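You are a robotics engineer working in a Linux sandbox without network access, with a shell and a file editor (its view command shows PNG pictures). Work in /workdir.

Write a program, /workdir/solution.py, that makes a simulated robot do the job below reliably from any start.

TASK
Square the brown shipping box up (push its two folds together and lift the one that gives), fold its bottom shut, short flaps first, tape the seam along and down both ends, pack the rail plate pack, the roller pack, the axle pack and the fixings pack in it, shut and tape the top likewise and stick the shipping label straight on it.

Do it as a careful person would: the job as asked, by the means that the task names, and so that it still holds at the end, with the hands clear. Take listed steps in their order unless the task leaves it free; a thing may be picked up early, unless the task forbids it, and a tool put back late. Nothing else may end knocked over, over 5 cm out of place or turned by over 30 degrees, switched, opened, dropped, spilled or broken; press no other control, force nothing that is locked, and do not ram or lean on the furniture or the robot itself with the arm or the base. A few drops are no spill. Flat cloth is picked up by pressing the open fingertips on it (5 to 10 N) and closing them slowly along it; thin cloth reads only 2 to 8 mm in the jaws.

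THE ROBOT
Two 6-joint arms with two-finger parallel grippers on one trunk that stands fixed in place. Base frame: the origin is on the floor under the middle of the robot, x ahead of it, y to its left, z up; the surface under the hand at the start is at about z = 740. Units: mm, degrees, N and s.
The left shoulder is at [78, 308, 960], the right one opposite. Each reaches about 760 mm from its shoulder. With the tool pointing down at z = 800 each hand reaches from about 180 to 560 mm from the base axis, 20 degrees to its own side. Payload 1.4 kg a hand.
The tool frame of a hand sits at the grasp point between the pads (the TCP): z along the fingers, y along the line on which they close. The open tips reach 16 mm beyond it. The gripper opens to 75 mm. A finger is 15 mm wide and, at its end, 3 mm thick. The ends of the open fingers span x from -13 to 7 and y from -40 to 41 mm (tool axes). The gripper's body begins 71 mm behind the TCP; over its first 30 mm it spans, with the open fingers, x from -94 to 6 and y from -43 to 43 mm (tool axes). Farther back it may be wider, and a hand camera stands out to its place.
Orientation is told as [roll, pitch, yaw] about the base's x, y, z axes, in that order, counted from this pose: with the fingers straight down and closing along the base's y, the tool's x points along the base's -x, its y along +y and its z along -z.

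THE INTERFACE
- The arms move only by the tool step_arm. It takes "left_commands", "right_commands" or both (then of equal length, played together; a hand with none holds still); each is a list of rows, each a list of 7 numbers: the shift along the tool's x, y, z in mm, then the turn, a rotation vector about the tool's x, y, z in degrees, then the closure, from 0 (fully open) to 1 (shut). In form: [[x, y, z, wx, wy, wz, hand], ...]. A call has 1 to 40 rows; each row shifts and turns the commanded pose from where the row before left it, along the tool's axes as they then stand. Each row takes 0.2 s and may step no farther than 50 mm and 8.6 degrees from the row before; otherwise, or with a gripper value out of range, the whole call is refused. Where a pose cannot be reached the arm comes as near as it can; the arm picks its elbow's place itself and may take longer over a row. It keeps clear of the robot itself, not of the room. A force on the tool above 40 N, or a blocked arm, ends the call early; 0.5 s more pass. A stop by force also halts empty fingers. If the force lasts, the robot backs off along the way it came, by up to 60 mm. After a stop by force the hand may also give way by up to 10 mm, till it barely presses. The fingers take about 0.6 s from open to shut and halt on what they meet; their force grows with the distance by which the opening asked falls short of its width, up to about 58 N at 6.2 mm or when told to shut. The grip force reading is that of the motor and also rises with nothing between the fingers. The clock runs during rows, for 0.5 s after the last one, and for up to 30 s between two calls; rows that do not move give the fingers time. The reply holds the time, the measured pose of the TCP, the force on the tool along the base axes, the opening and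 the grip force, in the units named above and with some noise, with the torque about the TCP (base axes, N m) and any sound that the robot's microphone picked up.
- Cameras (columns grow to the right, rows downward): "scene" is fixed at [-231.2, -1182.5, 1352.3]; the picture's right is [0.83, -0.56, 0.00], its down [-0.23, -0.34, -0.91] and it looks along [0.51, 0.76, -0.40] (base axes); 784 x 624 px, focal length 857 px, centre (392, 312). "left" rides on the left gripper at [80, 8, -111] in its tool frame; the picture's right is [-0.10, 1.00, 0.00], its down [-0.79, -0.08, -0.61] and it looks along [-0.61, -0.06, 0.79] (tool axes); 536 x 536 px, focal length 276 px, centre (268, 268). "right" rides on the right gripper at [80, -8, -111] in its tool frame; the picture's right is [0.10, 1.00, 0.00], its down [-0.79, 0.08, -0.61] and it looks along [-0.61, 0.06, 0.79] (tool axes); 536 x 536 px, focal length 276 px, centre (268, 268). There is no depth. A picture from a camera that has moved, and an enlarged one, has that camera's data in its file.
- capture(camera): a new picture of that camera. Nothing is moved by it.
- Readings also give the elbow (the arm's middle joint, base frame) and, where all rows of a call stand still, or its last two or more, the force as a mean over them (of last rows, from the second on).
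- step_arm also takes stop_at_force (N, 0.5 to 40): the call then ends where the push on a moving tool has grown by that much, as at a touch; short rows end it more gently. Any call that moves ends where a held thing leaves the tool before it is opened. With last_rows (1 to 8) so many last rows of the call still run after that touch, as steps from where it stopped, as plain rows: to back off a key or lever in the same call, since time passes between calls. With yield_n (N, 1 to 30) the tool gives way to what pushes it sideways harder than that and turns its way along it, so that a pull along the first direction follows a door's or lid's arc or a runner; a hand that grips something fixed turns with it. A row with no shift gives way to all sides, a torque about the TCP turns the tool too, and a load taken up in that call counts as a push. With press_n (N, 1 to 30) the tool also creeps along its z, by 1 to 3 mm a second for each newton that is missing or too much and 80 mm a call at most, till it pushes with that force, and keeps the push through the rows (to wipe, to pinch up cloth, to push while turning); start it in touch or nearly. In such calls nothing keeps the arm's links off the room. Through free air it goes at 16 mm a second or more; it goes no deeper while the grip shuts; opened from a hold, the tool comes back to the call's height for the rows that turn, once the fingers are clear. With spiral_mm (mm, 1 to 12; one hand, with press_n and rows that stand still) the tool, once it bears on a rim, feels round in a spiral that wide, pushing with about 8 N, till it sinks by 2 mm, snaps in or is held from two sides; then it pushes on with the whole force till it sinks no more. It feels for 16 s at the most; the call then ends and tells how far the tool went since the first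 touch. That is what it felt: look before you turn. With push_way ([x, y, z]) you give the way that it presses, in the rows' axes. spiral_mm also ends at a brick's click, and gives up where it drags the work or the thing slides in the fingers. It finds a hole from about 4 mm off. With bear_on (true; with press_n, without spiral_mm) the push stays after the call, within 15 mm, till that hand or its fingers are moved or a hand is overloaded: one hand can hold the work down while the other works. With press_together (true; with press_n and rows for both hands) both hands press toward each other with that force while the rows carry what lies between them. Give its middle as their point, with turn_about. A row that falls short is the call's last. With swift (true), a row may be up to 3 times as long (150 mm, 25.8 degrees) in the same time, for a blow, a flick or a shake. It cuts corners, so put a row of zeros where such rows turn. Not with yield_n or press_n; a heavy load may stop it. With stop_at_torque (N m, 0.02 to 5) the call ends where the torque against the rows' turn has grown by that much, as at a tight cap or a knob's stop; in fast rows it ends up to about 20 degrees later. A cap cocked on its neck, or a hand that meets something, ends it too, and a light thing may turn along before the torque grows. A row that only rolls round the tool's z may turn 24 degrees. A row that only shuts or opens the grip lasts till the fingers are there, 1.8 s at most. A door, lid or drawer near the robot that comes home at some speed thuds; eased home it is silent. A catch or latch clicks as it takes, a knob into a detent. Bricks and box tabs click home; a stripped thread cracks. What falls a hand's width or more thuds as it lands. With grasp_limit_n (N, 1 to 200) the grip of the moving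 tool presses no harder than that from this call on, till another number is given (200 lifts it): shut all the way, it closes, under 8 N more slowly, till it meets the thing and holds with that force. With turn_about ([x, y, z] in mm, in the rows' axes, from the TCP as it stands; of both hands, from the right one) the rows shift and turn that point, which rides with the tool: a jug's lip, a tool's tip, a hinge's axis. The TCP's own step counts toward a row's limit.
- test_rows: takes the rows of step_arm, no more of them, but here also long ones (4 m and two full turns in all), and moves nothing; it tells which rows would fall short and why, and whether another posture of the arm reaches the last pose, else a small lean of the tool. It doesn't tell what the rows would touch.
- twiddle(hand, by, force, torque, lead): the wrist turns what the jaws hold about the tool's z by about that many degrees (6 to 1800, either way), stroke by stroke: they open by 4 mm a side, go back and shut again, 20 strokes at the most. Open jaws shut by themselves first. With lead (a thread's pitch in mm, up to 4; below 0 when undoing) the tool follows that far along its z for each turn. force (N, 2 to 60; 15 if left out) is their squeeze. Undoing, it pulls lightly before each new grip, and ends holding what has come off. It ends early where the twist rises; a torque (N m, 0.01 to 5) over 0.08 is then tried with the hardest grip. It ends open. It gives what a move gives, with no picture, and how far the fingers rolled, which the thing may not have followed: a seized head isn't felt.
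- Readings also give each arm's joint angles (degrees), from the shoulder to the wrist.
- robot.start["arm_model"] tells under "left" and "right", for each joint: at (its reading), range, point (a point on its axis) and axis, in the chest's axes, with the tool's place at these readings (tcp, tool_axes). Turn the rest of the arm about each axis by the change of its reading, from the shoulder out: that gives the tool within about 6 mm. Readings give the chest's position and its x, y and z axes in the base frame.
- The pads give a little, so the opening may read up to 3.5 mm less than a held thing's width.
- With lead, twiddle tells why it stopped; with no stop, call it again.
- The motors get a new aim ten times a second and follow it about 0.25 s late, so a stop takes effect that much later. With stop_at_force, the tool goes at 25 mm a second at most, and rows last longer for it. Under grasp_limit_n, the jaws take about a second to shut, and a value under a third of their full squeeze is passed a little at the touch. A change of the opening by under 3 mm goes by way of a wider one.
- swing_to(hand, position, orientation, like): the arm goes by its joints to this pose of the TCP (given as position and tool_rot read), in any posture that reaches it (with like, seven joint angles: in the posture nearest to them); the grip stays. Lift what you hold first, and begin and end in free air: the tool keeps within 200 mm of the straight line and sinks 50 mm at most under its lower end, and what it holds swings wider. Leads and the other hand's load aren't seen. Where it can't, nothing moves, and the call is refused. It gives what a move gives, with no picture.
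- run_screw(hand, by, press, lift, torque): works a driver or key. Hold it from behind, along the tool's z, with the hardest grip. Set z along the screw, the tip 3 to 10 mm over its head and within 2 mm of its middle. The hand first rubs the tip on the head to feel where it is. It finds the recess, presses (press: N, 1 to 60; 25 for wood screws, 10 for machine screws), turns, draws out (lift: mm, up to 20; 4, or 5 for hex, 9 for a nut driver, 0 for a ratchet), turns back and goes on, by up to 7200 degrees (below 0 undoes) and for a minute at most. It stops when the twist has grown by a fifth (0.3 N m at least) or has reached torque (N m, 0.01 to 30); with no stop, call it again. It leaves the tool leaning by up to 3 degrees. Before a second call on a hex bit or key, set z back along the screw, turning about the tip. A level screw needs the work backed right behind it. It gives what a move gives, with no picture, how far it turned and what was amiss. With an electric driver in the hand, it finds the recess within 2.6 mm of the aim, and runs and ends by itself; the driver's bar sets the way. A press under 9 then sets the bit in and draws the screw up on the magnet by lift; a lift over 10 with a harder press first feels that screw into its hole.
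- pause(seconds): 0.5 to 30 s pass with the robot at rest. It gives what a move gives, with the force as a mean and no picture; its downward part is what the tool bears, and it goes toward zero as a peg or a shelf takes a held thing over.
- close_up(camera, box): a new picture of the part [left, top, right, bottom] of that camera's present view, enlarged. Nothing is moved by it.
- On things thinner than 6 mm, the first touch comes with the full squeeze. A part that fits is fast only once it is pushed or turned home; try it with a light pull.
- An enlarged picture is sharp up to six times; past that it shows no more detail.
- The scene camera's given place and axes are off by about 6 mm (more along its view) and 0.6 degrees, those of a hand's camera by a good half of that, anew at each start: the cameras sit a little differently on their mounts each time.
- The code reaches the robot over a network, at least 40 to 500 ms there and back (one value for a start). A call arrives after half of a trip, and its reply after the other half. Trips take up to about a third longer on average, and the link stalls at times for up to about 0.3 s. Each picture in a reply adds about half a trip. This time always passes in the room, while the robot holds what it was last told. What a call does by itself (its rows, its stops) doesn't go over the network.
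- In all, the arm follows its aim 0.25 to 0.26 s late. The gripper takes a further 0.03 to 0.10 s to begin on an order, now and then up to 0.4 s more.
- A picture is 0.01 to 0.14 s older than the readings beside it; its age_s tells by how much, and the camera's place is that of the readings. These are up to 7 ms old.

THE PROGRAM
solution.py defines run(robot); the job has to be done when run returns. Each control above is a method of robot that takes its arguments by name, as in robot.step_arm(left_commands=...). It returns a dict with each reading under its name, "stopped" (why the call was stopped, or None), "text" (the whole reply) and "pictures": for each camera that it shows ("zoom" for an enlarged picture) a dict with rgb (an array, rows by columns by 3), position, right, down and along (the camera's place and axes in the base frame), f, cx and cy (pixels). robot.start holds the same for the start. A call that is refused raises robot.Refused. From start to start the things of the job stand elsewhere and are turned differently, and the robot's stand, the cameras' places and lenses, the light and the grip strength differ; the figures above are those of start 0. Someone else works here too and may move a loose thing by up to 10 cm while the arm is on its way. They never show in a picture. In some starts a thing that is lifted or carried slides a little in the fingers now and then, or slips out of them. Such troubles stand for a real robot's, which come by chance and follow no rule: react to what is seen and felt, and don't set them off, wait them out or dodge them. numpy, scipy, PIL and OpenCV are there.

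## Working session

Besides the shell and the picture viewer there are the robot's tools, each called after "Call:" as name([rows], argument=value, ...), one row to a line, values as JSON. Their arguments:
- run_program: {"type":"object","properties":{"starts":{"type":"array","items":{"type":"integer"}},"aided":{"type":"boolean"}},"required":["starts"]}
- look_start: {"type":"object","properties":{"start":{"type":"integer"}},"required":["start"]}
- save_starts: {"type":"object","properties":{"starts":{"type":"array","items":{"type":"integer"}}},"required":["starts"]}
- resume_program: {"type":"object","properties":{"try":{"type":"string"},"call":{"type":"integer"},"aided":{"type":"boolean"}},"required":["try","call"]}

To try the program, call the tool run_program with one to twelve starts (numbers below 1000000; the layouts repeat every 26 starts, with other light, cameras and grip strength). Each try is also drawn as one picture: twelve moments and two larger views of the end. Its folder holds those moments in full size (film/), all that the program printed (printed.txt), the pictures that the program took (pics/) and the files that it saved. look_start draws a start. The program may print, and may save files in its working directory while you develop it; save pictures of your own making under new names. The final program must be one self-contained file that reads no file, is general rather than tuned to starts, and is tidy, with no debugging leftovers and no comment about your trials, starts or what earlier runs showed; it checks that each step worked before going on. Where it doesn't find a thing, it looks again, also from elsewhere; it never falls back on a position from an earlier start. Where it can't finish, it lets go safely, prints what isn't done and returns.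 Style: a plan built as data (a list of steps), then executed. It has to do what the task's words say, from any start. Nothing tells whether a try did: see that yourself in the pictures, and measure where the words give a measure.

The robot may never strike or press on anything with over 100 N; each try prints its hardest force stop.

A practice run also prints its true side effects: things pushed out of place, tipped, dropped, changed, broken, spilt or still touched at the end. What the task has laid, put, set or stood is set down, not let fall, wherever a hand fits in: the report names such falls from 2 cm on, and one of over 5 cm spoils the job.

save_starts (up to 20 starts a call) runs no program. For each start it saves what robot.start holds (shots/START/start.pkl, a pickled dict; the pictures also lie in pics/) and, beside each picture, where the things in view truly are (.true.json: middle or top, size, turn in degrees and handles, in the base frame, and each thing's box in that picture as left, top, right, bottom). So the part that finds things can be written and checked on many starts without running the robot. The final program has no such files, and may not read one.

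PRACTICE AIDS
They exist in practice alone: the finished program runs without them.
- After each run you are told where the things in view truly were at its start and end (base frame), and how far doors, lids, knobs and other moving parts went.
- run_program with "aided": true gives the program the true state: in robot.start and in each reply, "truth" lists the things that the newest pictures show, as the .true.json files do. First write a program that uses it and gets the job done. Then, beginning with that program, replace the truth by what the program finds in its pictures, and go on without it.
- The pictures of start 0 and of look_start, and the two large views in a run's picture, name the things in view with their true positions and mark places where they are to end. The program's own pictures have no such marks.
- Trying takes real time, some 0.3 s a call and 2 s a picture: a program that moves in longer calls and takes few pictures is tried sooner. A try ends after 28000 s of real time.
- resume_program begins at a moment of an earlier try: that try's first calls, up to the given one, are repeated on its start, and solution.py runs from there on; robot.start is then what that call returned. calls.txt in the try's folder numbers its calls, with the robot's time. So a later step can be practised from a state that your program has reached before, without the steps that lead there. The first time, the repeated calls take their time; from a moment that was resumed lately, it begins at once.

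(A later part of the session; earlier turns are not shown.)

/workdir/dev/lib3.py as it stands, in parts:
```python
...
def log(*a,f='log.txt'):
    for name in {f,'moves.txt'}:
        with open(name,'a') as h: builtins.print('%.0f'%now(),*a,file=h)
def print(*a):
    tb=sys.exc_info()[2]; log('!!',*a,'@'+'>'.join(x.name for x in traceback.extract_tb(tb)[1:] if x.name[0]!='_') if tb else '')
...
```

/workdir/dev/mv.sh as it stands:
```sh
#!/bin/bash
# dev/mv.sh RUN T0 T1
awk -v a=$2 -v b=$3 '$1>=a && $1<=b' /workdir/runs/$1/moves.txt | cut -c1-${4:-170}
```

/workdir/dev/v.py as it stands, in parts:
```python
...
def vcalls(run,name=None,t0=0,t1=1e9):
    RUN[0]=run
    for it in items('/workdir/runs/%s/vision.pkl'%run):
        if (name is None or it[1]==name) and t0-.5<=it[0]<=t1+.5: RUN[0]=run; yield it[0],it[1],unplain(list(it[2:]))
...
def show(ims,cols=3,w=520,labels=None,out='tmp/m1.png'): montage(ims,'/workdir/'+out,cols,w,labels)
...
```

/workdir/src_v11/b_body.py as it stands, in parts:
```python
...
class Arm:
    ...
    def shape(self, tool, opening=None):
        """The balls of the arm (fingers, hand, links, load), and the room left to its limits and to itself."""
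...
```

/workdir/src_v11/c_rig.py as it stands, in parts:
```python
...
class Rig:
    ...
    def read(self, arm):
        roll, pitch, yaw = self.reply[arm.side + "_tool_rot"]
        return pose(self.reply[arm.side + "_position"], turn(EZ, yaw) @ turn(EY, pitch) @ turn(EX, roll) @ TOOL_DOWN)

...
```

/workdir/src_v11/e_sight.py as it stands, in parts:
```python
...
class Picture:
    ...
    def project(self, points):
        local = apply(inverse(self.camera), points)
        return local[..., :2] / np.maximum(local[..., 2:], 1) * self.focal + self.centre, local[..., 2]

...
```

View /workdir/tmp/m1.png

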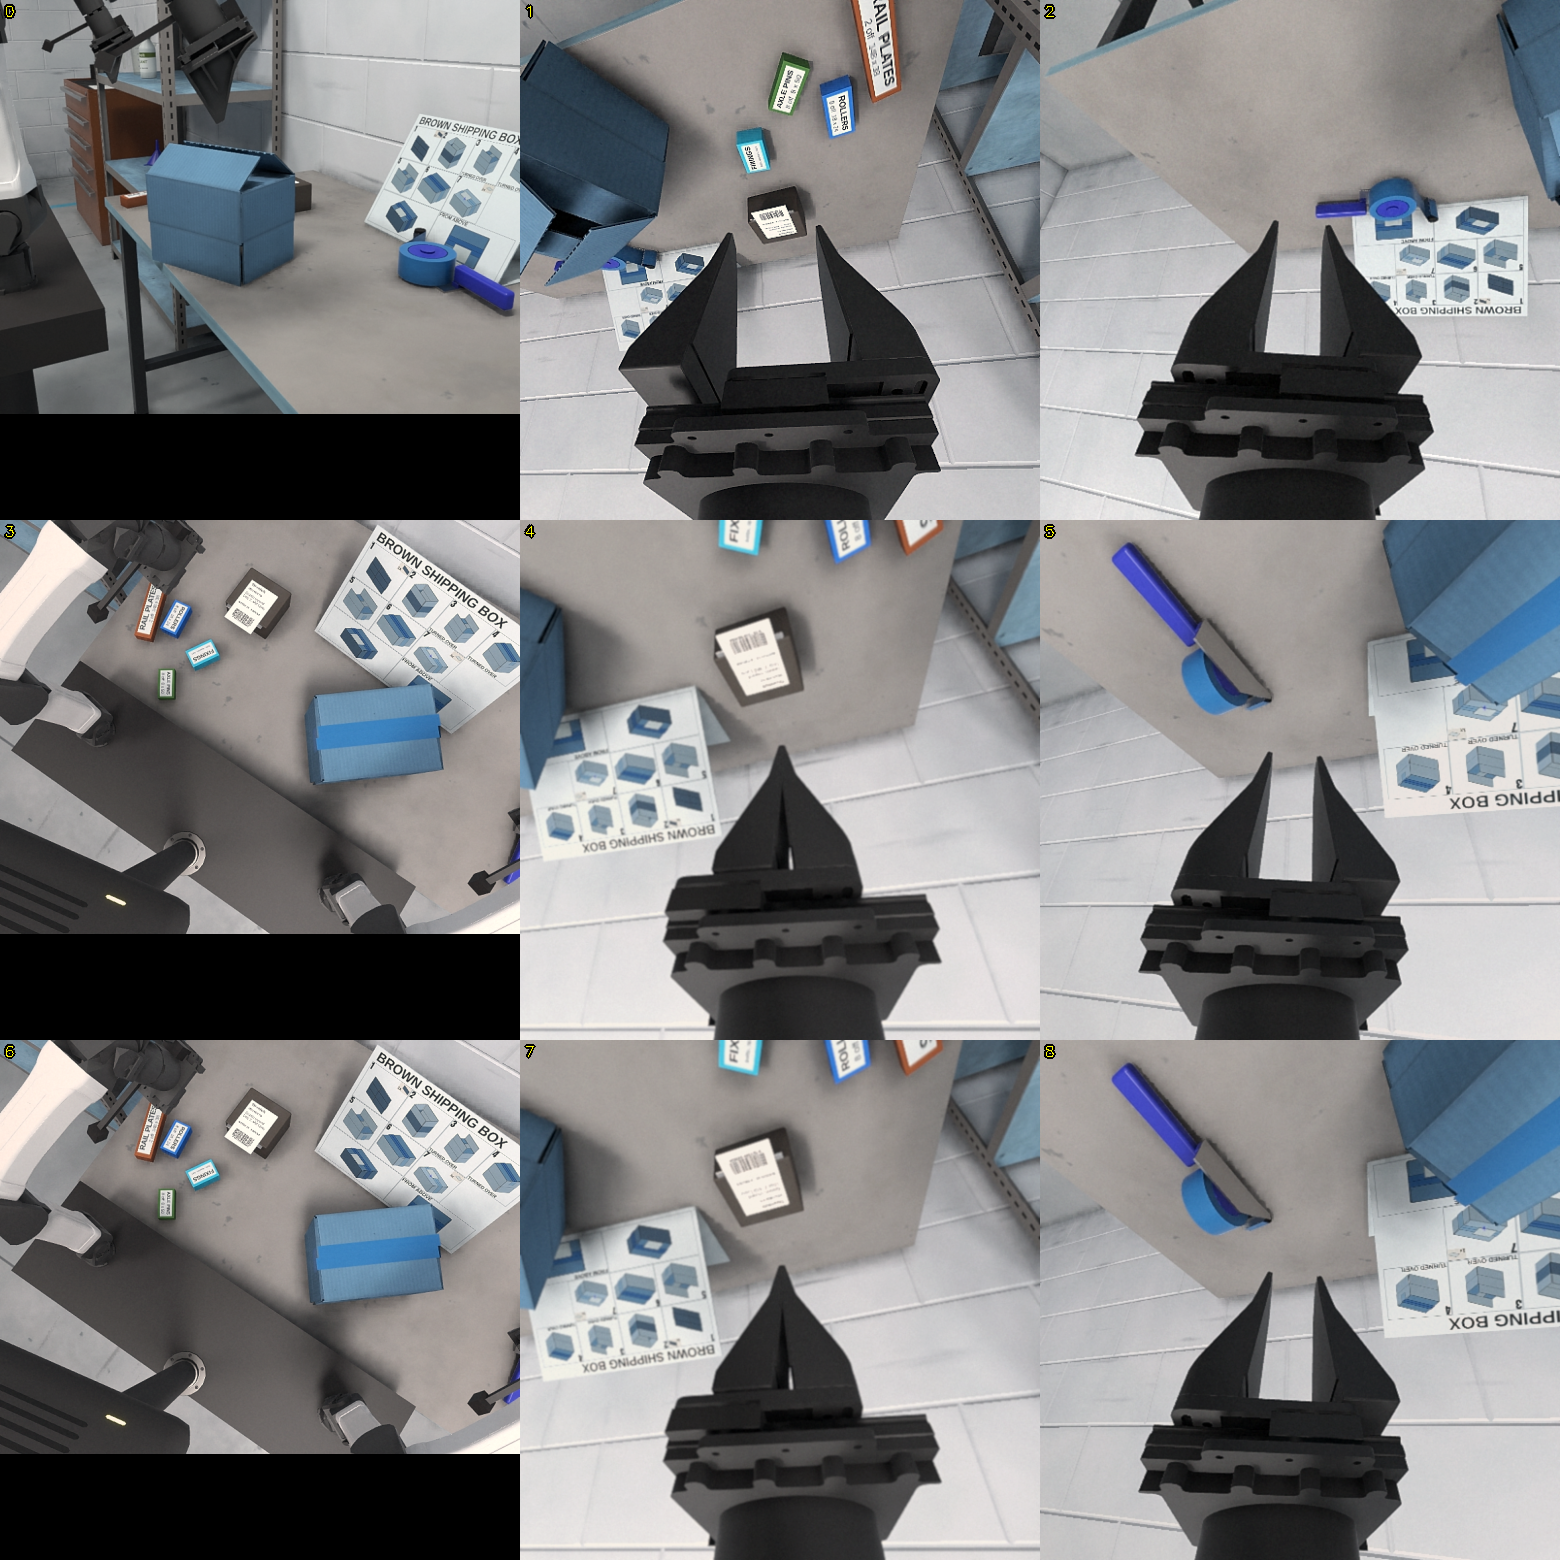

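```bash
cd /workdir && cat src/d_things.py | sed -n 1,117p; cat > tmp/a.py <<'EOF'
exec(open('dev/v.py').read())
for t,n,a in vcalls('072_start108','find_gun',878,878):
    P=a[0]
ims=[]
for p in P:
    uv,d=p.project(np.array([[438,-627,780.]]))[:2]
    u,v=uv[0]
    if d[0]>0 and -30<u<p.rgb.shape[1]+30 and -30<v<p.rgb.shape[0]+30:
        im=cv2.copyMakeBorder(np.clip(p.rgb,0,255).astype(np.uint8)[...,::-1],200,200,200,200,0); u=int(u)+200;v=int(v)+200
        ims.append(im[v-150:v+150,u-150:u+150]); print(p.file)
for t,n,a in vcalls('072_start108','find_gun',1511,1511):
    ims+=[np.clip(p.rgb,0,255).astype(np.uint8)[...,::-1] for p in a[0][2:]];break
show(ims,3,450)
EOF
python3 tmp/a.py
```

```text
# ---------------------------------------------------------------- the things

CARD, FLAP = 3.5, 85.0
HALF_LENGTH, HALF_WIDTH, HALF_DEPTH = 120.0, 85.0, 50.7  # from the box's middle to its creases
END_WALL = HALF_LENGTH + CARD
# A flap: the way its wall faces, that wall's distance from the middle, half the flap's width, and how much lower it is creased.
FLAPS = {"left": (180, HALF_LENGTH, 82, CARD), "right": (0, HALF_LENGTH, 82, CARD),
         "far": (90, HALF_WIDTH, 117, 0), "near": (-90, HALF_WIDTH, 117, 0)}
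SHORT_REST, LONG_REST = 90.0, 53.0  # where creased flaps spring back to
FOLDS = [(0, 0, 0), (SHORT_REST, 0, 0), (SHORT_REST, LONG_REST, 0), (SHORT_REST, LONG_REST, LONG_REST), (SHORT_REST, 90, 90)]
FLAT_ENDS = (-HALF_LENGTH - 2, HALF_LENGTH + 2 * HALF_WIDTH)
PACKS = {"rail plate": vec(155, 43, 28), "roller": vec(82, 44, 30), "axle": vec(74, 40, 22), "fixings": vec(70, 46, 34)}
LABEL, LABEL_HEIGHT = vec(114, 76), 75.0
GUN_HEIGHT, HUB = 29.0, vec(-103, 62, 25)
GUN_OVER = pose((0, 72, 0), turn(EX, 180))  # half a turn about its handle
GUN_BALLS = np.array([(0, 0, 15, 13), (0, 0, -15, 13), (-35, 15, 0, 28), (-80, 60, 0, 32), (-104, 85, 0, 32),
                      (-128, 60, 0, 32), (-104, 35, 0, 32), (-230, 36, 0, 18), (-275, 36, 0, 18)], float)


def face_up(frame):
    return frame[2, 2] > 0.5


class Box:
    """The box. Its frame lies on the table under its middle, x along it to the right and y away from the robot.

    Turns counts how often it has been rolled away from the robot by a quarter turn. The upper flaps are those on top or,
    while it lies on a wall, those toward the robot; 0 is open and 90 shut. Skew is how far its walls fall short of square.
    """

    def __init__(self, frame, turns=0, upper=None, lower=None, skew=0.0):
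        self.frame, self.turns, self.lying, self.skew = frame, turns, turns % 2 == 0, skew
        self.upper, self.lower = dict(upper or dict.fromkeys(FLAPS, 0.0)), dict(lower or dict.fromkeys(FLAPS, 0.0))

    def moved(self, frame, tumbled=False):
        if tumbled and not self.lying:
            return Box(frame, self.turns + 1, self.lower, self.upper, -self.skew)
        return Box(frame, self.turns + tumbled, self.upper, self.lower, self.skew)

    def folded(self, short, far, near):
        return Box(self.frame, self.turns, dict(left=short, right=short, far=far, near=near), self.lower, self.skew)

    @property
    def height(self):
        return HALF_WIDTH * cos(self.skew) + CARD if self.lying else HALF_DEPTH + (1.5 if self.lower["near"] > 45 else FLAP)

    @property
    def top(self):
        return self.height + HALF_DEPTH + CARD

    @property
    def middle(self):
        return self.frame @ pose(self.height * EZ, turn(EX, 90 * self.lying))

    @property
    def base(self):
        """The frame under the wall on which it lies."""
        return self.frame @ pose(-HALF_WIDTH * sin(self.skew) * EX)

    def flap(self, name, angle, lower=False):
        """The frame of a flap: on its crease, with x out of its outer face and z toward its edge."""
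        facing, distance, _, drop = FLAPS[name]
        end = self.middle @ pose(rot=turn(EX, 180 * lower)) @ pose((HALF_DEPTH - drop) * EZ, turn(EZ, facing))
        skewed = turn(EZ, self.skew if lower else -self.skew)
        return end @ (pose(distance * EX, skewed) if drop else pose(distance * skewed @ EX)) @ pose(rot=turn(EY, -angle))

    def blocks(self, **angles):
        blocks = []
        for name, (_, _, half, drop) in FLAPS.items():
            blocks.append(block(self.flap(name, 0), (0, -half - 3, drop - 2 * HALF_DEPTH), (CARD, half + 3, drop)))
            for frame in (self.flap(name, angles.get(name, self.upper[name])), self.flap(name, self.lower[name], lower=True)):
                blocks.append(block(frame, (0, -half, 0), (CARD, half, FLAP)))
        return blocks

    def hull(self):
        """Balls of no size all over it, in the frame of its middle."""
        local = apply(inverse(self.middle), np.vstack(corners(self.blocks())))
        return speckle(block(np.eye(4), local.min(axis=0), local.max(axis=0)))


def tube(base, angle):
    """The box lying on a wall, with its short walls raised by an angle."""
    return Box(base @ pose(HALF_WIDTH * cos(angle) * EX), skew=90 - max(angle, 2))


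class Scene:
    """Where the things were last seen or put; doubts are other states in which the box may have been left.

    A pack's frame is its middle, with x along it; the gun's is its roller, with x toward the nose and y toward the blade;
    the feeder's lies under its label, with x along that; the instruction board's is the middle of its foot.
    """

    def __init__(self):
        self.front_edge = self.left_edge = self.box = self.box_home = self.gun = self.gun_home = self.feeder = self.board = None
        self.packs, self.doubts = {}, []

    @property
    def table(self):
        """Which part of a map is the table."""
        return (MAP_X > self.front_edge) & (MAP_Y < self.left_edge)

    def fixtures(self):
        return [block(self.feeder, (-34, -60, 0), (86, 60, LABEL_HEIGHT)),
                block(self.board @ pose(rot=turn(EY, 27)), (-3, -215, -60), (170, 215, 305))]

    def blocks(self, *without):
        """What stands in the arms' way."""
        things = {"table": [TABLE_BLOCK], "fixtures": STAND_BLOCKS + self.fixtures(),
                  "label": [block(self.feeder, (*-LABEL / 2, 0), (*LABEL / 2, LABEL_HEIGHT + 1))],
                  **{name: [(frame, PACKS[name] / 2)] for name, frame in self.packs.items()}}
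        if self.gun is not None:
            things["gun"] = [block(self.gun, (-160, -12, -GUN_HEIGHT), (12, 114, GUN_HEIGHT)), block(self.gun, (-290, 26, -16), (-160, 46, 16))]
        if self.box is not None:
            things["box"] = self.box.blocks()
        return [each for name, blocks in things.items() if name not in without for each in blocks]


/workdir/runs/072_start108/pics/390_right.png
/workdir/runs/072_start108/pics/394_left.png
/workdir/runs/072_start108/pics/400_right.png
/workdir/runs/072_start108/pics/404_left.png
/workdir/runs/072_start108/pics/409_left.png
/workdir/runs/072_start108/pics/410_right.png
/workdir/runs/072_start108/pics/415_right.png
```

View /workdir/tmp/m1.png

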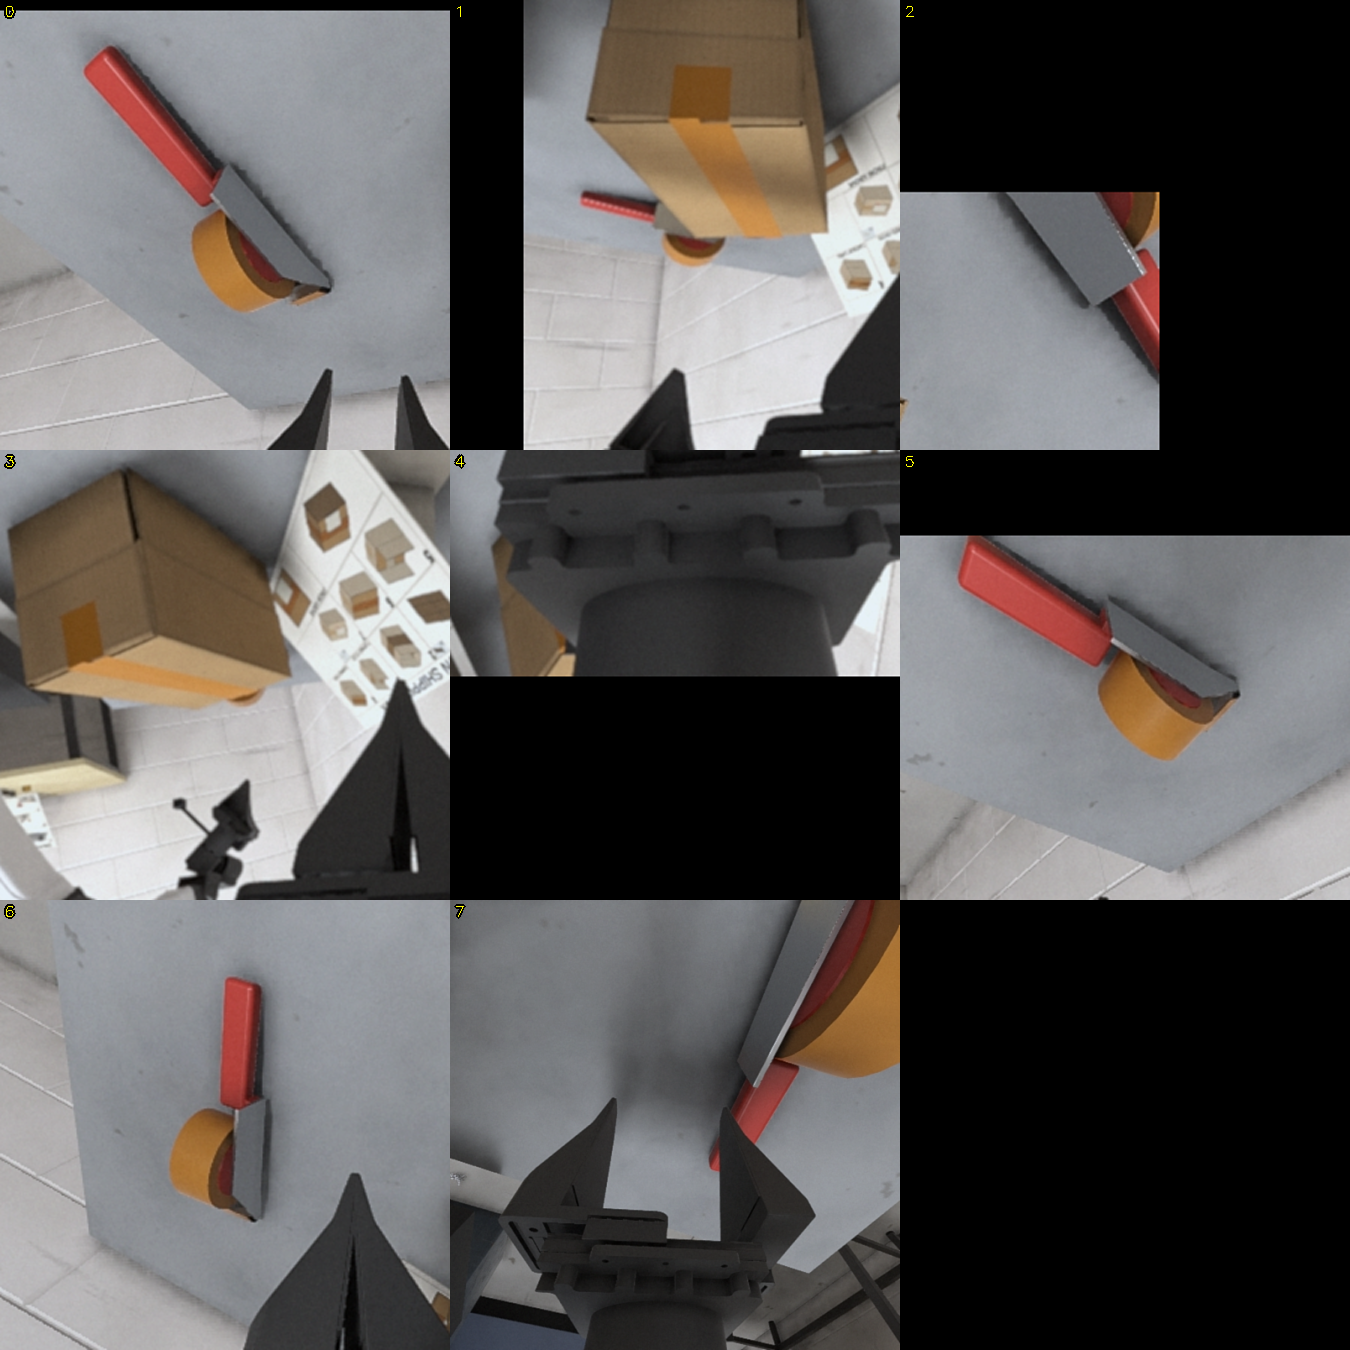

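```bash
cd /workdir && cat > tmp/drops.py <<'EOF'
import glob,re,os
n=0;S=0
for d in sorted(glob.glob('runs/0[67]*_start*')):
    if not os.path.exists(d+'/log.txt'): continue
    L=open(d+'/log.txt').read().split('\n')
    if not any('== tape_seam' in l for l in L): continue
    S+=1; n+=sum('== roll_tape_on' in l for l in L)
    last=-99;box=''
    for i,l in enumerate(L):
        if re.search(r' box \d+ T',l): box=l.split()[3:5]
        if '!! Trouble' in l and ('gun has slipped' in l or ('held thing left' in l and ('tape' in l or 'gun' in l))):
            t=int(l.split()[0])
            if t-last<20: continue
            last=t
            g=[x for x in L[i:i+25] if re.search(r'  gun \d+ ',x)]
            print(d[5:],t,box,l.split('@')[-1][10:],'|',g[0][:60] if g else '', '|', 'OK' if any('is packed' in x for x in L) else 'fail')
print(S,n)
EOF
python3 tmp/drops.py; cat src/m_flaps.py
```

```text
060_start37 418 ['T1', '491,-53,-33'] take_gun>move | 428   gun 3 609,-447,43 err 1,2,0 q0.89/1.1 | fail
060_start53 946 ['T3', '382,-155,-57'] lay_gun_down>travel>move | 955   gun 3 759,-613,14  q0.86/1.8 | fail
061_start44 409 ['T1', '397,-144,-56'] roll_tape_on>travel>move | 418   gun 3 539,-601,18 err -1,1,0 q0.97/2.8 | fail
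063_start54 498 ['T1', '422,-124,-48'] lay_gun_down>travel>move | 510   gun 3 683,-438,96  q0.95/3.3 | fail
063_start70 508 ['T1', '389,-143,-55'] roll_tape_on>travel>move | 519   gun 3 651,-383,110  q0.94/5.1 | OK
063_start72 670 ['T1', '412,-147,-55'] roll_tape_on>travel>move | 680   gun 3 NONE q0.20/9.3 [] | fail
063_start93 862 ['T1', '463,-150,-55'] roll_tape_on>roll>move | 875   gun 3 837,-303,101  q0.89/4.9 | fail
066_start68 422 ['T1', '402,-144,-54'] roll_tape_on>travel>move | 432   gun 3 612,-294,102 err 7,3,-1 q0.00/3.0 | fail
072_start108 788 ['T1', '367,-188,-50'] lay_gun_down>travel>move | 801   gun 3 NONE q0.00/3.0 [] | fail
072_start145 485 ['T1', '464,-147,-47'] roll_tape_on>check_gun_in_hand | 497   gun 3 872,-255,85  q0.99/3.8 | fail
66 0
# ---------------------------------------------------------------- folding the flaps

FINGER_EDGES = [(vec(x, 3 * side, 16), vec(slope_x, slope_y * side, -1))
                for x, slope_x, slope_y in ((7, 0, 0.32), (-8, -0.6, 0.2)) for side in (1, -1)]
# Two leans and a roll, as a long flap begins to fold and as it ends; with other rolls its edge would catch in the fingers' hollow.
LONG_POSTURES = {"far": [(15, 39, 55), (-15, -4, 25), (-70, -42, -15), (20, 34, 50), (0, 11, 30), (-35, -12, 15)],
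                 "near": [(-10, 10, 35), (10, 28, 45), (-115, -75, -48), (15, 25, 45), (20, 35, 45), (-10, 20, 50)]}
BRACE_POSTURES = {"far": [(15, 39, 60), (-25, -8, 20), (-70, -30, 15)], "near": [(-10, 15, 50), (40, 52, 65), (-90, 0, 90)]}
BRACE_DEPTHS = {"far": 22.0, "near": 14.0}
FOLDING_DRIFT = 25.0  # how far the box gives way as its near flap is folded


def divider(box, at=0.0, above=0.0):
    """An imagined wall across the top of the box that keeps two hands apart."""
    return block(box.frame, (at - 3, -200, box.top + above), (at + 3, 200, box.top + 200))


def on_flap(rig, box, arm, name):
    """How far a flap is folded, to judge by the fingertips on it, and how far they are from its crease."""
    out, _, up = apply(inverse(box.flap(name, 0)), rig.tip(arm))
    return heading((up, -out)) + heading((math.hypot(out, up), 7)), math.hypot(out, up)


def spread_long_flaps(job):
    """Bends both long flaps outward, against each other, so that the short ones can pass between them."""
    rig, box = job.rig, job.scene.box

    def inside(arm, out, up, force, *lean):
        tool = box.frame @ tip_at((18 * arm.outward, -out * arm.outward, box.top + up), pointing(*arm.outward * vec(*lean)))
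        return arm.pressing(tool, -force * arm.outward * box.frame[:3, 1])

    blocks, leans = job.scene.blocks("box") + box.blocks(far=-15, near=-15) + [divider(box)], {}
    for arm in rig.arms:
        leans[arm] = choose(arm, lambda *lean: [(inside(arm, *stage, 0, *lean), blocks) for stage in ((52, 105), (52, 62), (100, 58))], [(-50, -35, -20), (-20, 0, 10), (60, 88, 110)])
        rig.travel(arm, inside(arm, 52, 105, 0, *leans[arm]), job.scene.blocks(), 0)
    for stages in ([(52, 62, 0), (82, 62, 0), (100, 58, 3.5)], [(70, 62, 0), (60, 110, 0)]):
        rig.move({arm: [inside(arm, *stage, *leans[arm]) for stage in stages] for arm in rig.arms}, speed=60, rest=6)


def short_flap_pose(box, arm, angle, away, early, late, lean_y, roll, aside):
    flap = box.flap(arm.side, angle)
    axes = box.frame[:3, :3] @ pointing(-arm.outward * ramp(angle, (0, 120), (early, late)), lean_y, roll * arm.outward)
    return touching(apply(flap, (CARD + away, aside, ramp(angle, (0, 60, 140), (58, 62, 70)))), flap[:3, 0], axes)


def fold_short_flaps(job):
    """Bends both short flaps deep into the box, against each other, so that they come to rest level."""
    rig, box = job.rig, job.scene.box
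    blocks, postures = job.scene.blocks("box") + [divider(box)], {}
    for arm in rig.arms:
        checks = [(angle, away, blocks + box.blocks(**{arm.side: angle})) for angle, away in ((140, 0), (90, 0), (0, 0), (0, 35))]
        postures[arm] = choose(arm, lambda *posture: [(short_flap_pose(box, arm, angle, away, *posture), near) for angle, away, near in checks],
                               [(30, 40, 55), (18, 26, 36), (-8, 5, 20), (45, 85, 100), (-25, 0, 25)])
        rig.travel(arm, short_flap_pose(box, arm, 0, 35, *postures[arm]), job.scene.blocks(), 0)
    box = expect_box(job)

    def bend(stages):
        rig.move({arm: [arm.pressing(short_flap_pose(box, arm, angle, away, *postures[arm]), -force * box.flap(arm.side, angle)[:3, 0])
                        for angle, away, force in stages] for arm in rig.arms}, rest=1)

    def reached():
        return min((on_flap(rig, box, arm, arm.side)[0], arm.outward) for arm in rig.arms)

    bend([(angle, 0, angle * 0.06) for angle in range(0, 41, 10)])
    if reached()[0] < 15:
        bend([(0, 0, 0), (0, 35, 0)])
        spread_long_flaps(job)
        raise Trouble("a short flap is held back")
    bend([(angle, 0, ramp(angle, (90, 110), (2.4, 3.5))) for angle in range(50, 141, 10)])
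    bend([(140, 0, 6)])
    rig.wait(12)
    deepest, end = reached()
    bend([(120, 0, 0), (100, 0, 0), (80, 0, 0), (60, 0, 0), (40, 40, 0)])
    box.upper.update(left=SHORT_REST, right=SHORT_REST)
    box.skew = 0.0
    see_box(job)
    if deepest < 120:
        if box.turns == 3 and deepest > 95:
            make_way(job, rig.left)
            shift_in_box(job, "fixings" if deepest < 114 else "axle", -5 * end)
        raise Trouble("a short flap has not gone down far enough")


def long_flap_pose(box, arm, name, angle, away, depth, *posture):
    """The pose in which the side of the fingers bears on a long flap's edge, and the way in which they push it."""
    early, late = np.reshape(posture, (2, 3))
    lean_x, lean_y, roll = early + ramp(angle, (15, 90), (0, 1)) * (late - early * (1, 1, 0))
    axes = box.frame[:3, :3] @ pointing(-arm.outward * lean_x, lean_y, roll)
    wall, flap = box.flap(name, 0)[:3, :3], box.flap(name, angle)
    slope = max(angle, *(heading((wall.T @ axes @ way)[::-2] * (1, -1)) for _, way in FINGER_EDGES))
    normal = wall @ vec(cos(slope), 0, sin(slope))
    corner = min((corner for corner, _ in FINGER_EDGES), key=lambda corner: normal @ axes @ corner)
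    edge = apply(flap, (CARD, 0, FLAP)) - 20 * box.frame[:3, 0]
    return tip_at(edge + wall @ vec(sin(slope), 0, -cos(slope)) * depth + away * normal, axes, corner), -normal


def unless_too_steep(tool, push):
    """Sinks a pose, so that it will not be chosen, if the fingers would ride up over an upright edge in it."""
    excess = max(0.0, -push[2] - sin(32))
    return shifted(tool, -EZ * (200 * excess + 20 * (excess > 0)))


def plan_long_flap(job, arm, name):
    box, blocks = job.scene.box, job.scene.blocks("box")
    checks = [(angle, away, depth, blocks + box.blocks(**{name: angle}))
              for angle, away, depth in ((0, 0, 20), (90, 0, 20), (0, 25, 20), (15, 0, 36), (50, 0, 20))]

    def cases(*posture):
        for angle, away, depth, near in checks:
            tool, push = long_flap_pose(box, arm, name, angle, away, depth, *posture)
            yield tool if angle else unless_too_steep(tool, push), near

    posture = choose(arm, cases, LONG_POSTURES[name], tries=200)
    return lambda angle, away=0, depth=20: long_flap_pose(job.scene.box, arm, name, angle, away, depth, *posture)


def plan_bracing(job, arm, wall, others):
    """As for a long flap, but with the fingers on the upper edge of the wall under it."""

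    def bracing(away, *lean):
        tool, push = long_flap_pose(job.scene.box, arm, wall, 0, away, BRACE_DEPTHS[wall], *lean, *lean)
        return shifted(tool, -FLAP * EZ), push

    blocks = job.scene.blocks()
    posture = choose(arm, lambda *lean: [(unless_too_steep(*bracing(away, *lean)), blocks, others) for away in (0, 30)], BRACE_POSTURES[wall])
    return lambda away: bracing(away, *posture)


def push_long_flap(job, arm, name, way, rest, toward):
    """Folds a long flap with no more force than it takes. The other hand meets that force, and feels where the box is."""
    rig, box = job.rig, job.scene.box
    other, frame, force, angle = rig.other(arm), box.frame, 3.5, ramp(box.upper[name], (10, 50), (0, 40))
    depth = 20 + angle / 6
    rig.move({arm: [way(angle, 15, depth)[0], way(angle, 0, depth)[0]], other: rest}, speed=70, rest=1)
    for _ in range(20):
        push = way(min(angle + 6, 90))[1] * force
        rig.move({arm: arm.pressing(way(min(angle + ramp(force, (7, 10), (12, 5)), 92), 0, depth)[0], push),
                  other: other.pressing(rest, toward * norm(level(push)) / norm(level(toward)))}, speed=70, rest=1)
        box.frame = shifted(frame, frame[:3, 1] * (toward @ (rig.tip(other) - apply(rest, TIP))) / (toward @ frame[:3, 1]))
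        before, (angle, radius) = angle, on_flap(rig, box, arm, name)
        force = min(16.0 if angle - before < 22 else 4.5, max(2.5, force + ramp(angle - before, (2, 10, 14, 22), (1.8, 0, 0, -1.8))))
        depth = max(12.0, depth - max(0.0, 56 - radius) / 2)
        if not 36 < radius < FLAP or angle > 105:
            break
        if angle > 84:
            return
    rig.move({arm: [rig.at(arm), shifted(rig.at(arm), (TABLE + box.top + FLAP + 10 - rig.tip(arm)[2]) * EZ)], other: rest})
    raise Trouble("the %s flap does not fold" % name)


def fold_long_flap(job, name):
    """One hand folds a long flap and holds it down till its crease has set, while the other backs the opposite wall."""
    rig, scene = job.rig, job.scene
    arm, other, wall = (*rig.arms, "near") if name == "far" else (*rig.arms[::-1], "far")
    way = plan_long_flap(job, arm, name)
    bracing = plan_bracing(job, other, wall, np.vstack([arm.shape(way(angle)[0], 0)[0] for angle in (0, 50, 90)]))
    rig.travel(other, bracing(30)[0], scene.blocks(), 0)
    rig.travel(arm, way(0, 25)[0], scene.blocks(), 0)
    box = expect_box(job)
    push_long_flap(job, arm, name, way, *bracing(0))
    rig.move({arm: arm.pressing(way(90, 0, 22)[0], -10 * EZ), other: bracing(0)[0]})
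    rig.wait(15)
    rig.move({arm: [way(angle, away, 22)[0] for angle, away in ((70, 0), (50, 0), (45, 30))], other: bracing(30)[0]}, rest=2)
    scene.doubts = [box.moved(box.frame)]
    box.upper[name] = LONG_REST
    if see_box(job).upper[name] < 40:
        raise Trouble("the %s flap springs back too far" % name)
```

```bash
cd /workdir && cat dev/longs.py; python3 dev/longs.py 072 2>&1 | grep -i near | cut -c1-200 | head -40
```

```text
import sys,glob,re,math
for d in sorted(sum([glob.glob('/workdir/runs/%s*'%a) for a in sys.argv[1:]],[])):
    L=open(d+'/moves.txt').read().splitlines()
    for i,l in enumerate(L):
        if '== fold_long' in l:
            ch=[];far=[];near=[]
            for m in L[i+1:]:
                if ' == ' in m: break
                if 'choose' in m: ch.append(' '.join(m.split()[3:]))
                k=re.search(r'push_long (\w) (\S+) F(\S+)',m)
                if k:
                    p=list(map(int,k.group(2).split(','))); f=list(map(int,k.group(3).split(',')))
                    (far if k.group(1)=='L' else near).append((p,f))
            def s(x):
                if not x: return '-'
                top=186 if x[0][0][2]>200 else 103
                return 'n%d F%d r%d-%d end%d,%d'%(len(x),max(math.hypot(*f) for p,f in x),*[g(math.hypot(abs(p[1])-85,p[2]-top) for p,f in x) for g in (min,max)],x[-1][0][1],x[-1][0][2]-top)
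            if len(ch)==3: print(d[-11:].replace('_start',':'),l.split()[0],'|',ch[0],s(far),'|',ch[2],s(near))
```

```bash
cd /workdir && cat > dev/near.py <<'EOF'
import sys,glob,re,math
for d in sorted(sum([glob.glob('/workdir/runs/%s*'%a) for a in sys.argv[1:]],[])):
    L=open(d+'/moves.txt').read().splitlines()
    for i,l in enumerate(L):
        if '== fold_long_flap near' in l:
            ch=[];n=0;box=[];bad=''
            for m in L[i+1:]:
                if ' == ' in m: break
                if 'choose' in m: ch.append(' '.join(m.split()[3:]))
                if 'push_long' in m and '!!' not in m: n+=1
                if re.search(r' box \d',m): box.append(m.split()[3]+' '+m.split()[4])
                if '!! Tr' in m: bad='FAIL'
            print(d[-12:].replace('_start',':'),l.split()[0],'|'.join(ch),'n%d'%n,box[:1],[b[3:] for b in box[-1:]],bad)
EOF
python3 dev/near.py 072; dev/mv.sh 072_start108 404 429 150;  dev/mv.sh 072_start120 368 394 150
```

```text
072:106 356 30 9,28,-74,24,35,21|29 33,-18,-25 n13 ['T1 393,-152,-52'] ['420,-129,-55'] 
072:106 844 30 9,28,-74,24,35,21|29 33,-18,-29 n13 ['T3 381,-156,-56'] ['378,-158,-55'] 
072:108 385 30 9,28,-74,24,35,21|29 39,-22,-24 n22 ['T1 358,-203,-52'] ['358,-203,-52'] FAIL
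072:108 435 30 9,28,-74,24,35,21|29 33,-18,-27 n22 ['T1 366,-209,-47'] ['366,-209,-47'] FAIL
072:108 490 29 -2,27,-70,24,35,21|29 32,-18,-25 n12 ['T1 333,-241,-46'] ['352,-218,-49'] 
072:108 1434 30 10,28,-74,24,35,20|29 37,-22,-31 n13 ['T3 353,-171,-63'] ['352,-173,-62'] 
072:111 412 30 9,28,-74,24,35,21|29 34,-18,-27 n15 ['T1 387,-156,-51'] ['387,-156,-51'] FAIL
072:111 449 30 9,28,-74,24,35,21|29 33,-18,-27 n5 ['T1 397,-146,-51'] ['404,-137,-52'] 
072:111 956 30 9,28,-74,24,35,21|29 33,-18,-25 n14 ['T3 381,-156,-56'] ['380,-156,-55'] 
072:115 345 30 9,28,-74,24,35,21|29 41,-18,-11 n12 ['T1 465,-172,-46'] ['489,-148,-49'] 
072:115 953 30 9,28,-74,24,35,21|28 44,-10,-70 n13 ['T3 446,-159,-59'] ['447,-158,-59'] 
072:120 366 30 9,28,-74,24,35,21|29 33,-15,-17 n15 ['T1 402,-157,-50'] ['402,-157,-50'] FAIL
072:120 400 30 9,28,-74,24,35,21|29 32,-14,-15 n10 ['T1 410,-150,-51'] ['427,-134,-54'] 
072:120 979 30 9,28,-73,24,36,20|29 33,-18,-27 n13 ['T3 398,-158,-55'] ['398,-159,-54'] 
072:121 324 30 9,28,-74,24,35,21|27 49,-19,-70 n12 ['T1 445,-185,-52'] ['470,-163,-51'] 
072:121 887 30 9,28,-74,24,35,21|29 34,-16,-17 n12 ['T3 444,-154,-49'] ['443,-156,-49'] 
072:122 386 30 9,28,-74,24,35,21|29 32,-14,-15 n10 ['T1 387,-173,-51'] ['407,-156,-54'] 
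072:122 866 30 9,28,-74,24,35,21|29 34,-12,-57 n14 ['T3 378,-159,-56'] ['378,-159,-56'] 
072:124 391 30 9,28,-74,24,35,21|29 33,-16,-17 n13 ['T1 403,-156,-49'] ['421,-137,-50'] 
072:124 880 30 9,28,-74,24,35,21|29 33,-18,-25 n13 ['T3 395,-160,-54'] ['393,-163,-53'] 
072:125 787 30 9,28,-74,24,35,21|29 34,-14,-11 n13 ['T1 405,-158,-51'] ['421,-142,-52'] 
072:127 495 30 9,28,-74,24,35,21|29 33,-16,-17 n22 ['T1 373,-186,-52'] ['373,-186,-52'] FAIL
072:127 535 30 9,28,-74,24,35,21|29 33,-18,-25 n12 ['T1 366,-195,-49'] ['382,-180,-51'] 
072:127 1047 30 9,28,-73,24,36,20|29 33,-18,-30 n13 ['T3 378,-157,-56'] ['376,-160,-55'] 
072:142 400 30 9,28,-74,24,35,21|29 34,-12,-56 n12 ['T1 390,-153,-51'] ['408,-137,-51'] 
072:142 888 30 9,28,-74,24,35,21|29 33,-19,-30 n13 ['T3 377,-157,-56'] ['376,-158,-55'] 
072:145 352 30 9,28,-74,24,35,21|29 38,-18,-12 n14 ['T1 453,-163,-46'] ['453,-163,-46'] FAIL
072:145 388 30 9,27,-73,24,35,21|29 41,-22,-22 n9 ['T1 464,-150,-47'] ['464,-147,-47'] 
404 push_long R -29,-67,243 F0,-4,1 L -17,103,158 F-4,2,-2 
405 push_long R -30,-68,241 F0,-5,3 L -16,97,158 F0,6,0 
406 push_long R -30,-65,235 F0,-6,3 L -18,100,156 F0,6,-2 
408 push_long R -31,-63,235 F0,-9,4 L -18,100,153 F-3,6,-4 
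409 push_long R -31,-64,235 F-1,-10,3 L -18,97,153 F2,10,-2 
410 push_long R -30,-64,235 F-1,-11,4 L -17,96,153 F-1,11,0 
411 push_long R -30,-63,235 F-1,-12,5 L -18,96,153 F0,13,0 
413 push_long R -30,-63,234 F-4,-14,4 L -18,96,153 F-2,13,-2 
414 push_long R -30,-62,233 F-1,-14,7 L -18,96,153 F-2,12,-2 
415 push_long R -30,-62,233 F-1,-13,8 L -18,97,153 F-1,13,-3 
416 push_long R -30,-62,233 F0,-13,8 L -18,96,153 F-1,13,-2 
418 push_long R -30,-62,233 F0,-13,8 L -18,96,153 F-2,12,-2 
419 push_long R -30,-62,232 F0,-13,7 L -18,96,153 F-2,13,-2 
420 push_long R -30,-62,232 F-1,-13,8 L -18,96,153 F-1,12,-2 
421 push_long R -30,-62,232 F-1,-13,8 L -18,96,153 F-2,12,-1 
422 push_long R -30,-62,232 F-1,-14,7 L -18,96,153 F-2,12,-2 
424 push_long R -30,-62,232 F0,-13,8 L -18,97,153 F-1,13,-2 
425 push_long R -30,-62,232 F-1,-14,8 L -18,96,153 F-2,11,-1 
426 push_long R -30,-62,232 F-1,-13,7 L -18,96,153 F-1,11,-2 
428 push_long R -31,-64,283 F0,1,-1 L -18,96,154 F0,0,0 
428 !! Trouble: the near flap does not fold @fold_long_flap>push_long_flap
428 == let_go (705)
428 == ease_off 0 (705)
372 travel L -18,125,160 F-3,-1,0 
374 travel R -28,-119,249 F0,-2,-2 
374   box 2 T1 402,-157,-50 s1 90,90,54,0  q0.90/1.6 
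376 push_long R -30,-95,249 F-1,-1,-1 L -19,97,159 F1,1,0 
378 push_long R -28,-79,251 F-1,-5,0 L -18,92,161 F0,3,-2 
379 push_long R -28,-67,240 F0,-3,1 L -18,103,160 F-1,2,0 
380 push_long R -29,-67,240 F-1,-7,3 L -18,98,161 F5,5,1 
381 push_long R -30,-67,233 F-3,-10,1 L -18,101,160 F1,7,0 
382 push_long R -30,-67,234 F0,-9,3 L -18,97,160 F0,9,0 
384 push_long R -30,-66,235 F-1,-9,3 L -17,97,160 F-2,9,-2 
384 push_long R -29,-65,236 F-1,-10,3 L -17,97,160 F0,9,0 
386 push_long R -29,-64,235 F-1,-12,3 L -17,95,161 F3,12,1 
387 push_long R -29,-63,232 F-3,-12,5 L -17,96,160 F-1,11,0 
388 push_long R -29,-63,228 F0,-14,6 L -17,96,161 F1,13,0 
389 push_long R -28,-64,224 F-1,-13,6 L -17,97,160 F0,12,-2 
390 push_long R -28,-65,220 F-1,-10,8 L -17,95,160 F0,11,0 
391 push_long R -29,-65,215 F0,-12,6 L -17,97,161 F0,10,1 
393 push_long R -28,-67,283 F-1,-1,-1 L -18,100,159 F1,0,0 
393 !! Trouble: the near flap does not fold @fold_long_flap>push_long_flap
393 == let_go (664)
393 == ease_off 0 (664)
```

```bash
cd /workdir && dev/mv.sh 072_start106 364 380 150;  dev/mv.sh 072_start122 394 408 150; dev/mv.sh 072_start111 420 442 150; dev/mv.sh 072_start127 503 520 150; ls runs/072_start{108,120,127,111,145}/film | tr '\n' ' '
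```

```text
364 travel R -28,-120,249 F0,-1,0 
364   box 2 T1 393,-152,-52 s1 90,90,53,0  q0.96/1.7 
366 push_long R -28,-97,249 F0,-1,0 L -19,96,159 F1,0,0 
368 push_long R -28,-81,250 F-1,-3,1 L -19,92,161 F1,3,-1 
369 push_long R -28,-71,241 F1,-3,0 L -20,101,161 F0,4,0 
370 push_long R -28,-71,241 F0,-6,2 L -19,97,161 F1,6,0 
371 push_long R -28,-70,237 F-1,-7,4 L -19,98,161 F-3,6,-1 
372 push_long R -28,-69,237 F0,-9,3 L -19,97,161 F0,8,-1 
372 push_long R -27,-68,237 F0,-10,4 L -19,96,161 F0,9,-1 
373 push_long R -27,-66,238 F0,-9,3 L -19,96,161 F-1,11,0 
374 push_long R -26,-62,235 F0,-10,5 L -19,95,162 F0,10,0 
375 push_long R -25,-57,228 F-2,-12,4 L -19,96,162 F-1,10,0 
376 push_long R -23,-54,215 F0,-9,6 L -19,96,162 F0,9,1 
378 push_long R -23,-46,200 F1,-8,7 L -20,98,162 F-1,6,0 
379 push_long R -28,-26,191 F-1,-4,8 L -17,114,160 F2,3,1 
380 fold_long R -28,-39,190 F1,-5,12 L -16,102,164 F-2,-2,0 
394 travel R -28,-117,250 F0,0,0 
394   box 2 T1 387,-173,-51 s1 90,90,54,0  q0.94/1.5 
396 push_long R -28,-95,249 F1,1,1 L -18,96,154 F1,1,0 
397 push_long R -28,-78,251 F0,-4,1 L -18,92,159 F3,4,0 
398 push_long R -28,-68,243 F-2,-4,1 L -19,103,160 F1,4,0 
400 push_long R -29,-67,242 F0,-6,3 L -18,97,160 F0,5,1 
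401 push_long R -28,-65,238 F0,-8,3 L -18,97,159 F0,6,0 
402 push_long R -28,-59,234 F0,-8,5 L -18,96,159 F-1,6,-1 
403 push_long R -28,-54,226 F-2,-8,4 L -18,96,160 F1,6,1 
404 push_long R -28,-45,216 F0,-7,3 L -18,97,159 F0,4,-1 
405 push_long R -28,-37,201 F1,-6,6 L -18,98,159 F-1,3,0 
406 push_long R -28,-27,188 F0,-6,8 L -16,104,160 F-2,0,0 
407 fold_long R -26,-36,188 F0,-3,11 L -16,100,163 F1,-1,0 
423 travel R -24,-121,250 F-1,-1,-2 
423   box 2 T1 387,-156,-51 s0 90,90,53,0  q0.95/1.6 
425 push_long R -29,-97,249 F0,-1,0 L -19,98,157 F2,1,0 
427 push_long R -28,-80,252 F-1,-5,1 L -19,93,159 F-2,2,-1 
428 push_long R -27,-71,243 F0,-4,1 L -19,100,159 F-1,4,-1 
429 push_long R -28,-70,241 F-1,-5,2 L -19,98,160 F3,6,-1 
430 push_long R -28,-69,239 F0,-8,3 L -19,99,160 F4,8,0 
431 push_long R -28,-69,239 F0,-9,3 L -18,96,160 F0,8,0 
432 push_long R -28,-68,239 F0,-9,4 L -18,96,159 F-1,8,-1 
433 push_long R -28,-66,239 F0,-10,5 L -18,96,160 F1,10,0 
434 push_long R -28,-65,238 F0,-11,6 L -18,96,160 F1,12,-1 
435 push_long R -27,-63,234 F-1,-11,5 L -18,95,160 F1,12,0 
436 push_long R -26,-60,226 F0,-12,6 L -18,96,160 F0,11,-1 
438 push_long R -25,-60,217 F0,-10,6 L -19,97,160 F0,10,-1 
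439 push_long R -25,-53,208 F1,-9,8 L -19,98,160 F1,9,-2 
440 push_long R -25,-49,192 F1,-7,12 L -20,99,160 F0,5,0 
442 push_long R -25,-53,283 F0,-2,-1 L -18,101,162 F0,0,0 
442 !! Trouble: the near flap does not fold @fold_long_flap>push_long_flap
442 == let_go (753)
442 == ease_off 0 (753)
503 travel R -29,-120,248 F0,0,-2 
503   box 2 T1 373,-186,-52 s1 90,90,54,0  q0.93/1.7 
505 push_long R -31,-95,248 F-1,-1,-1 L -20,96,158 F1,0,0 
506 push_long R -30,-80,249 F0,-4,1 L -20,90,159 F-1,2,-1 
507 push_long R -29,-67,241 F-1,-3,1 L -20,104,158 F-1,3,-1 
508 push_long R -30,-69,240 F-1,-7,2 L -20,97,158 F-4,3,-2 
509 push_long R -30,-66,233 F0,-9,2 L -21,99,155 F-1,6,-2 
510 push_long R -30,-67,231 F-1,-10,3 L -21,98,155 F0,8,-2 
511 push_long R -30,-67,232 F2,-9,4 L -21,96,155 F0,10,-1 
512 push_long R -30,-67,232 F0,-11,2 L -21,96,155 F0,12,-1 
513 push_long R -29,-66,232 F0,-11,4 L -21,95,156 F4,14,0 
514 push_long R -29,-65,232 F-1,-13,6 L -21,96,156 F2,14,0 
515 push_long R -29,-64,231 F0,-13,7 L -21,96,155 F1,13,-2 
516 push_long R -29,-64,230 F0,-13,8 L -21,97,155 F0,13,-2 
517 push_long R -29,-65,229 F0,-14,7 L -21,97,155 F-2,13,-1 
518 push_long R -29,-65,229 F-1,-13,7 L -21,97,155 F-1,12,-2 
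519 push_long R -29,-65,229 F-1,-13,6 L -21,97,155 F-1,13,-1 
520 push_long R -29,-65,229 F1,-13,6 L -21,97,155 F-2,13,-1 
runs/072_start108/film: 00_0s.png 01_801s.png 02_1451s.png 03_1589s.png 04_1786s.png 05_1902s.png 06_1965s.png 07_2058s.png 08_2164s.png 09_2189s.png 10_2226s.png 11_2254s.png  runs/072_start111/film: 00_0s.png 01_36s.png 02_71s.png 03_142s.png 04_209s.png 05_301s.png 06_473s.png 07_607s.png 08_798s.png 09_932s.png 10_1096s.png 11_1173s.png  runs/072_start120/film: 00_0s.png 01_36s.png 02_71s.png 03_140s.png 04_214s.png 05_311s.png 06_448s.png 07_605s.png 08_838s.png 09_985s.png 10_1137s.png 11_1242s.png  runs/072_start127/film: 00_0s.png 01_35s.png 02_108s.png 03_176s.png 04_255s.png 05_360s.png 06_501s.png 07_711s.png 08_833s.png 09_975s.png 10_1212s.png 11_1313s.png  runs/072_start145/film: 00_0s.png 01_20s.png 02_51s.png 03_71s.png 04_125s.png 05_158s.png 06_225s.png 07_295s.png 08_388s.png 09_485s.png 10_551s.png 11_591s.png 
```

```bash
cd /workdir && cat > tmp/r.py <<'EOF'
import sys,glob,re,math
for d in sorted(sum([glob.glob('/workdir/runs/%s*'%a) for a in sys.argv[2:]],[])):
    L=open(d+'/moves.txt').read().splitlines()
    for i,l in enumerate(L):
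        if '== fold_long_flap '+sys.argv[1] in l:
            R=[];bad=''
            for m in L[i+1:]:
                if ' == ' in m: break
                k=re.search(r'push_long (\w) (\S+) F(\S+)',m)
                if k: R.append((list(map(int,k.group(2).split(','))),list(map(int,k.group(3).split(',')))))
                if '!! Tr' in m: bad='FAIL'
            if not R: continue
            top=186 if R[0][0][2]>200 else 103
            print(d[-3:],'B' if top>150 else 'T',*[round(math.hypot(abs(p[1])-85,p[2]-top)) for p,f in R[:16]],'F%d'%max(math.hypot(*f) for p,f in R),bad)
EOF
python3 tmp/r.py near 072 | sort -k2,2 -s
```

```text
106 B 64 64 57 57 53 53 54 55 54 50 42 41 59 F12 
108 B 63 64 60 58 53 54 53 53 54 53 52 52 52 52 51 51 F16 FAIL
108 B 65 65 60 56 51 52 52 54 54 53 50 49 49 49 49 49 F17 FAIL
108 B 63 64 57 58 53 53 52 51 49 47 47 49 F10 
111 B 64 66 59 57 55 55 56 56 56 53 47 40 39 36 102 F13 FAIL
111 B 53 54 58 57 59 F6 
115 B 66 67 57 60 58 57 54 54 51 43 44 43 F11 
120 B 64 65 57 57 50 51 53 54 53 51 47 43 39 35 99 F15 FAIL
120 B 63 66 57 56 52 52 49 50 50 55 F9 
121 B 65 65 55 55 54 52 51 50 49 45 45 47 F11 
122 B 64 65 59 59 56 55 51 50 50 58 F10 
124 B 64 65 57 56 53 53 53 53 53 48 41 39 43 F12 
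125 B 65 66 59 57 54 54 54 54 51 47 44 44 42 F11 
127 B 63 63 58 56 51 48 49 49 50 50 50 49 47 47 47 47 F16 FAIL
127 B 63 63 56 55 52 52 52 52 52 47 46 45 F9 
142 B 63 64 55 54 52 52 51 51 52 47 48 46 F10 
145 B 64 65 59 59 52 54 54 54 55 52 48 43 36 98 F15 FAIL
145 B 63 68 68 67 66 66 65 64 64 F7 
106 T 63 61 53 54 54 54 54 55 56 56 56 54 51 F10 
108 T 63 62 54 53 53 53 53 54 55 56 56 56 53 F10 
111 T 63 62 56 56 53 54 54 55 56 56 55 54 52 51 F18 
115 T 63 62 53 53 53 53 53 53 53 55 55 56 54 F13 
120 T 61 60 52 52 53 53 53 54 55 56 57 56 54 F10 
121 T 61 61 51 51 51 52 52 52 53 53 53 51 F10 
122 T 63 61 54 54 53 50 50 50 51 52 54 52 53 51 F10 
124 T 62 61 53 54 54 54 54 55 55 56 56 56 54 F9 
127 T 63 62 54 54 53 52 53 54 55 54 54 55 53 F9 
142 T 63 62 54 54 53 53 53 55 55 54 54 54 51 F9 
```

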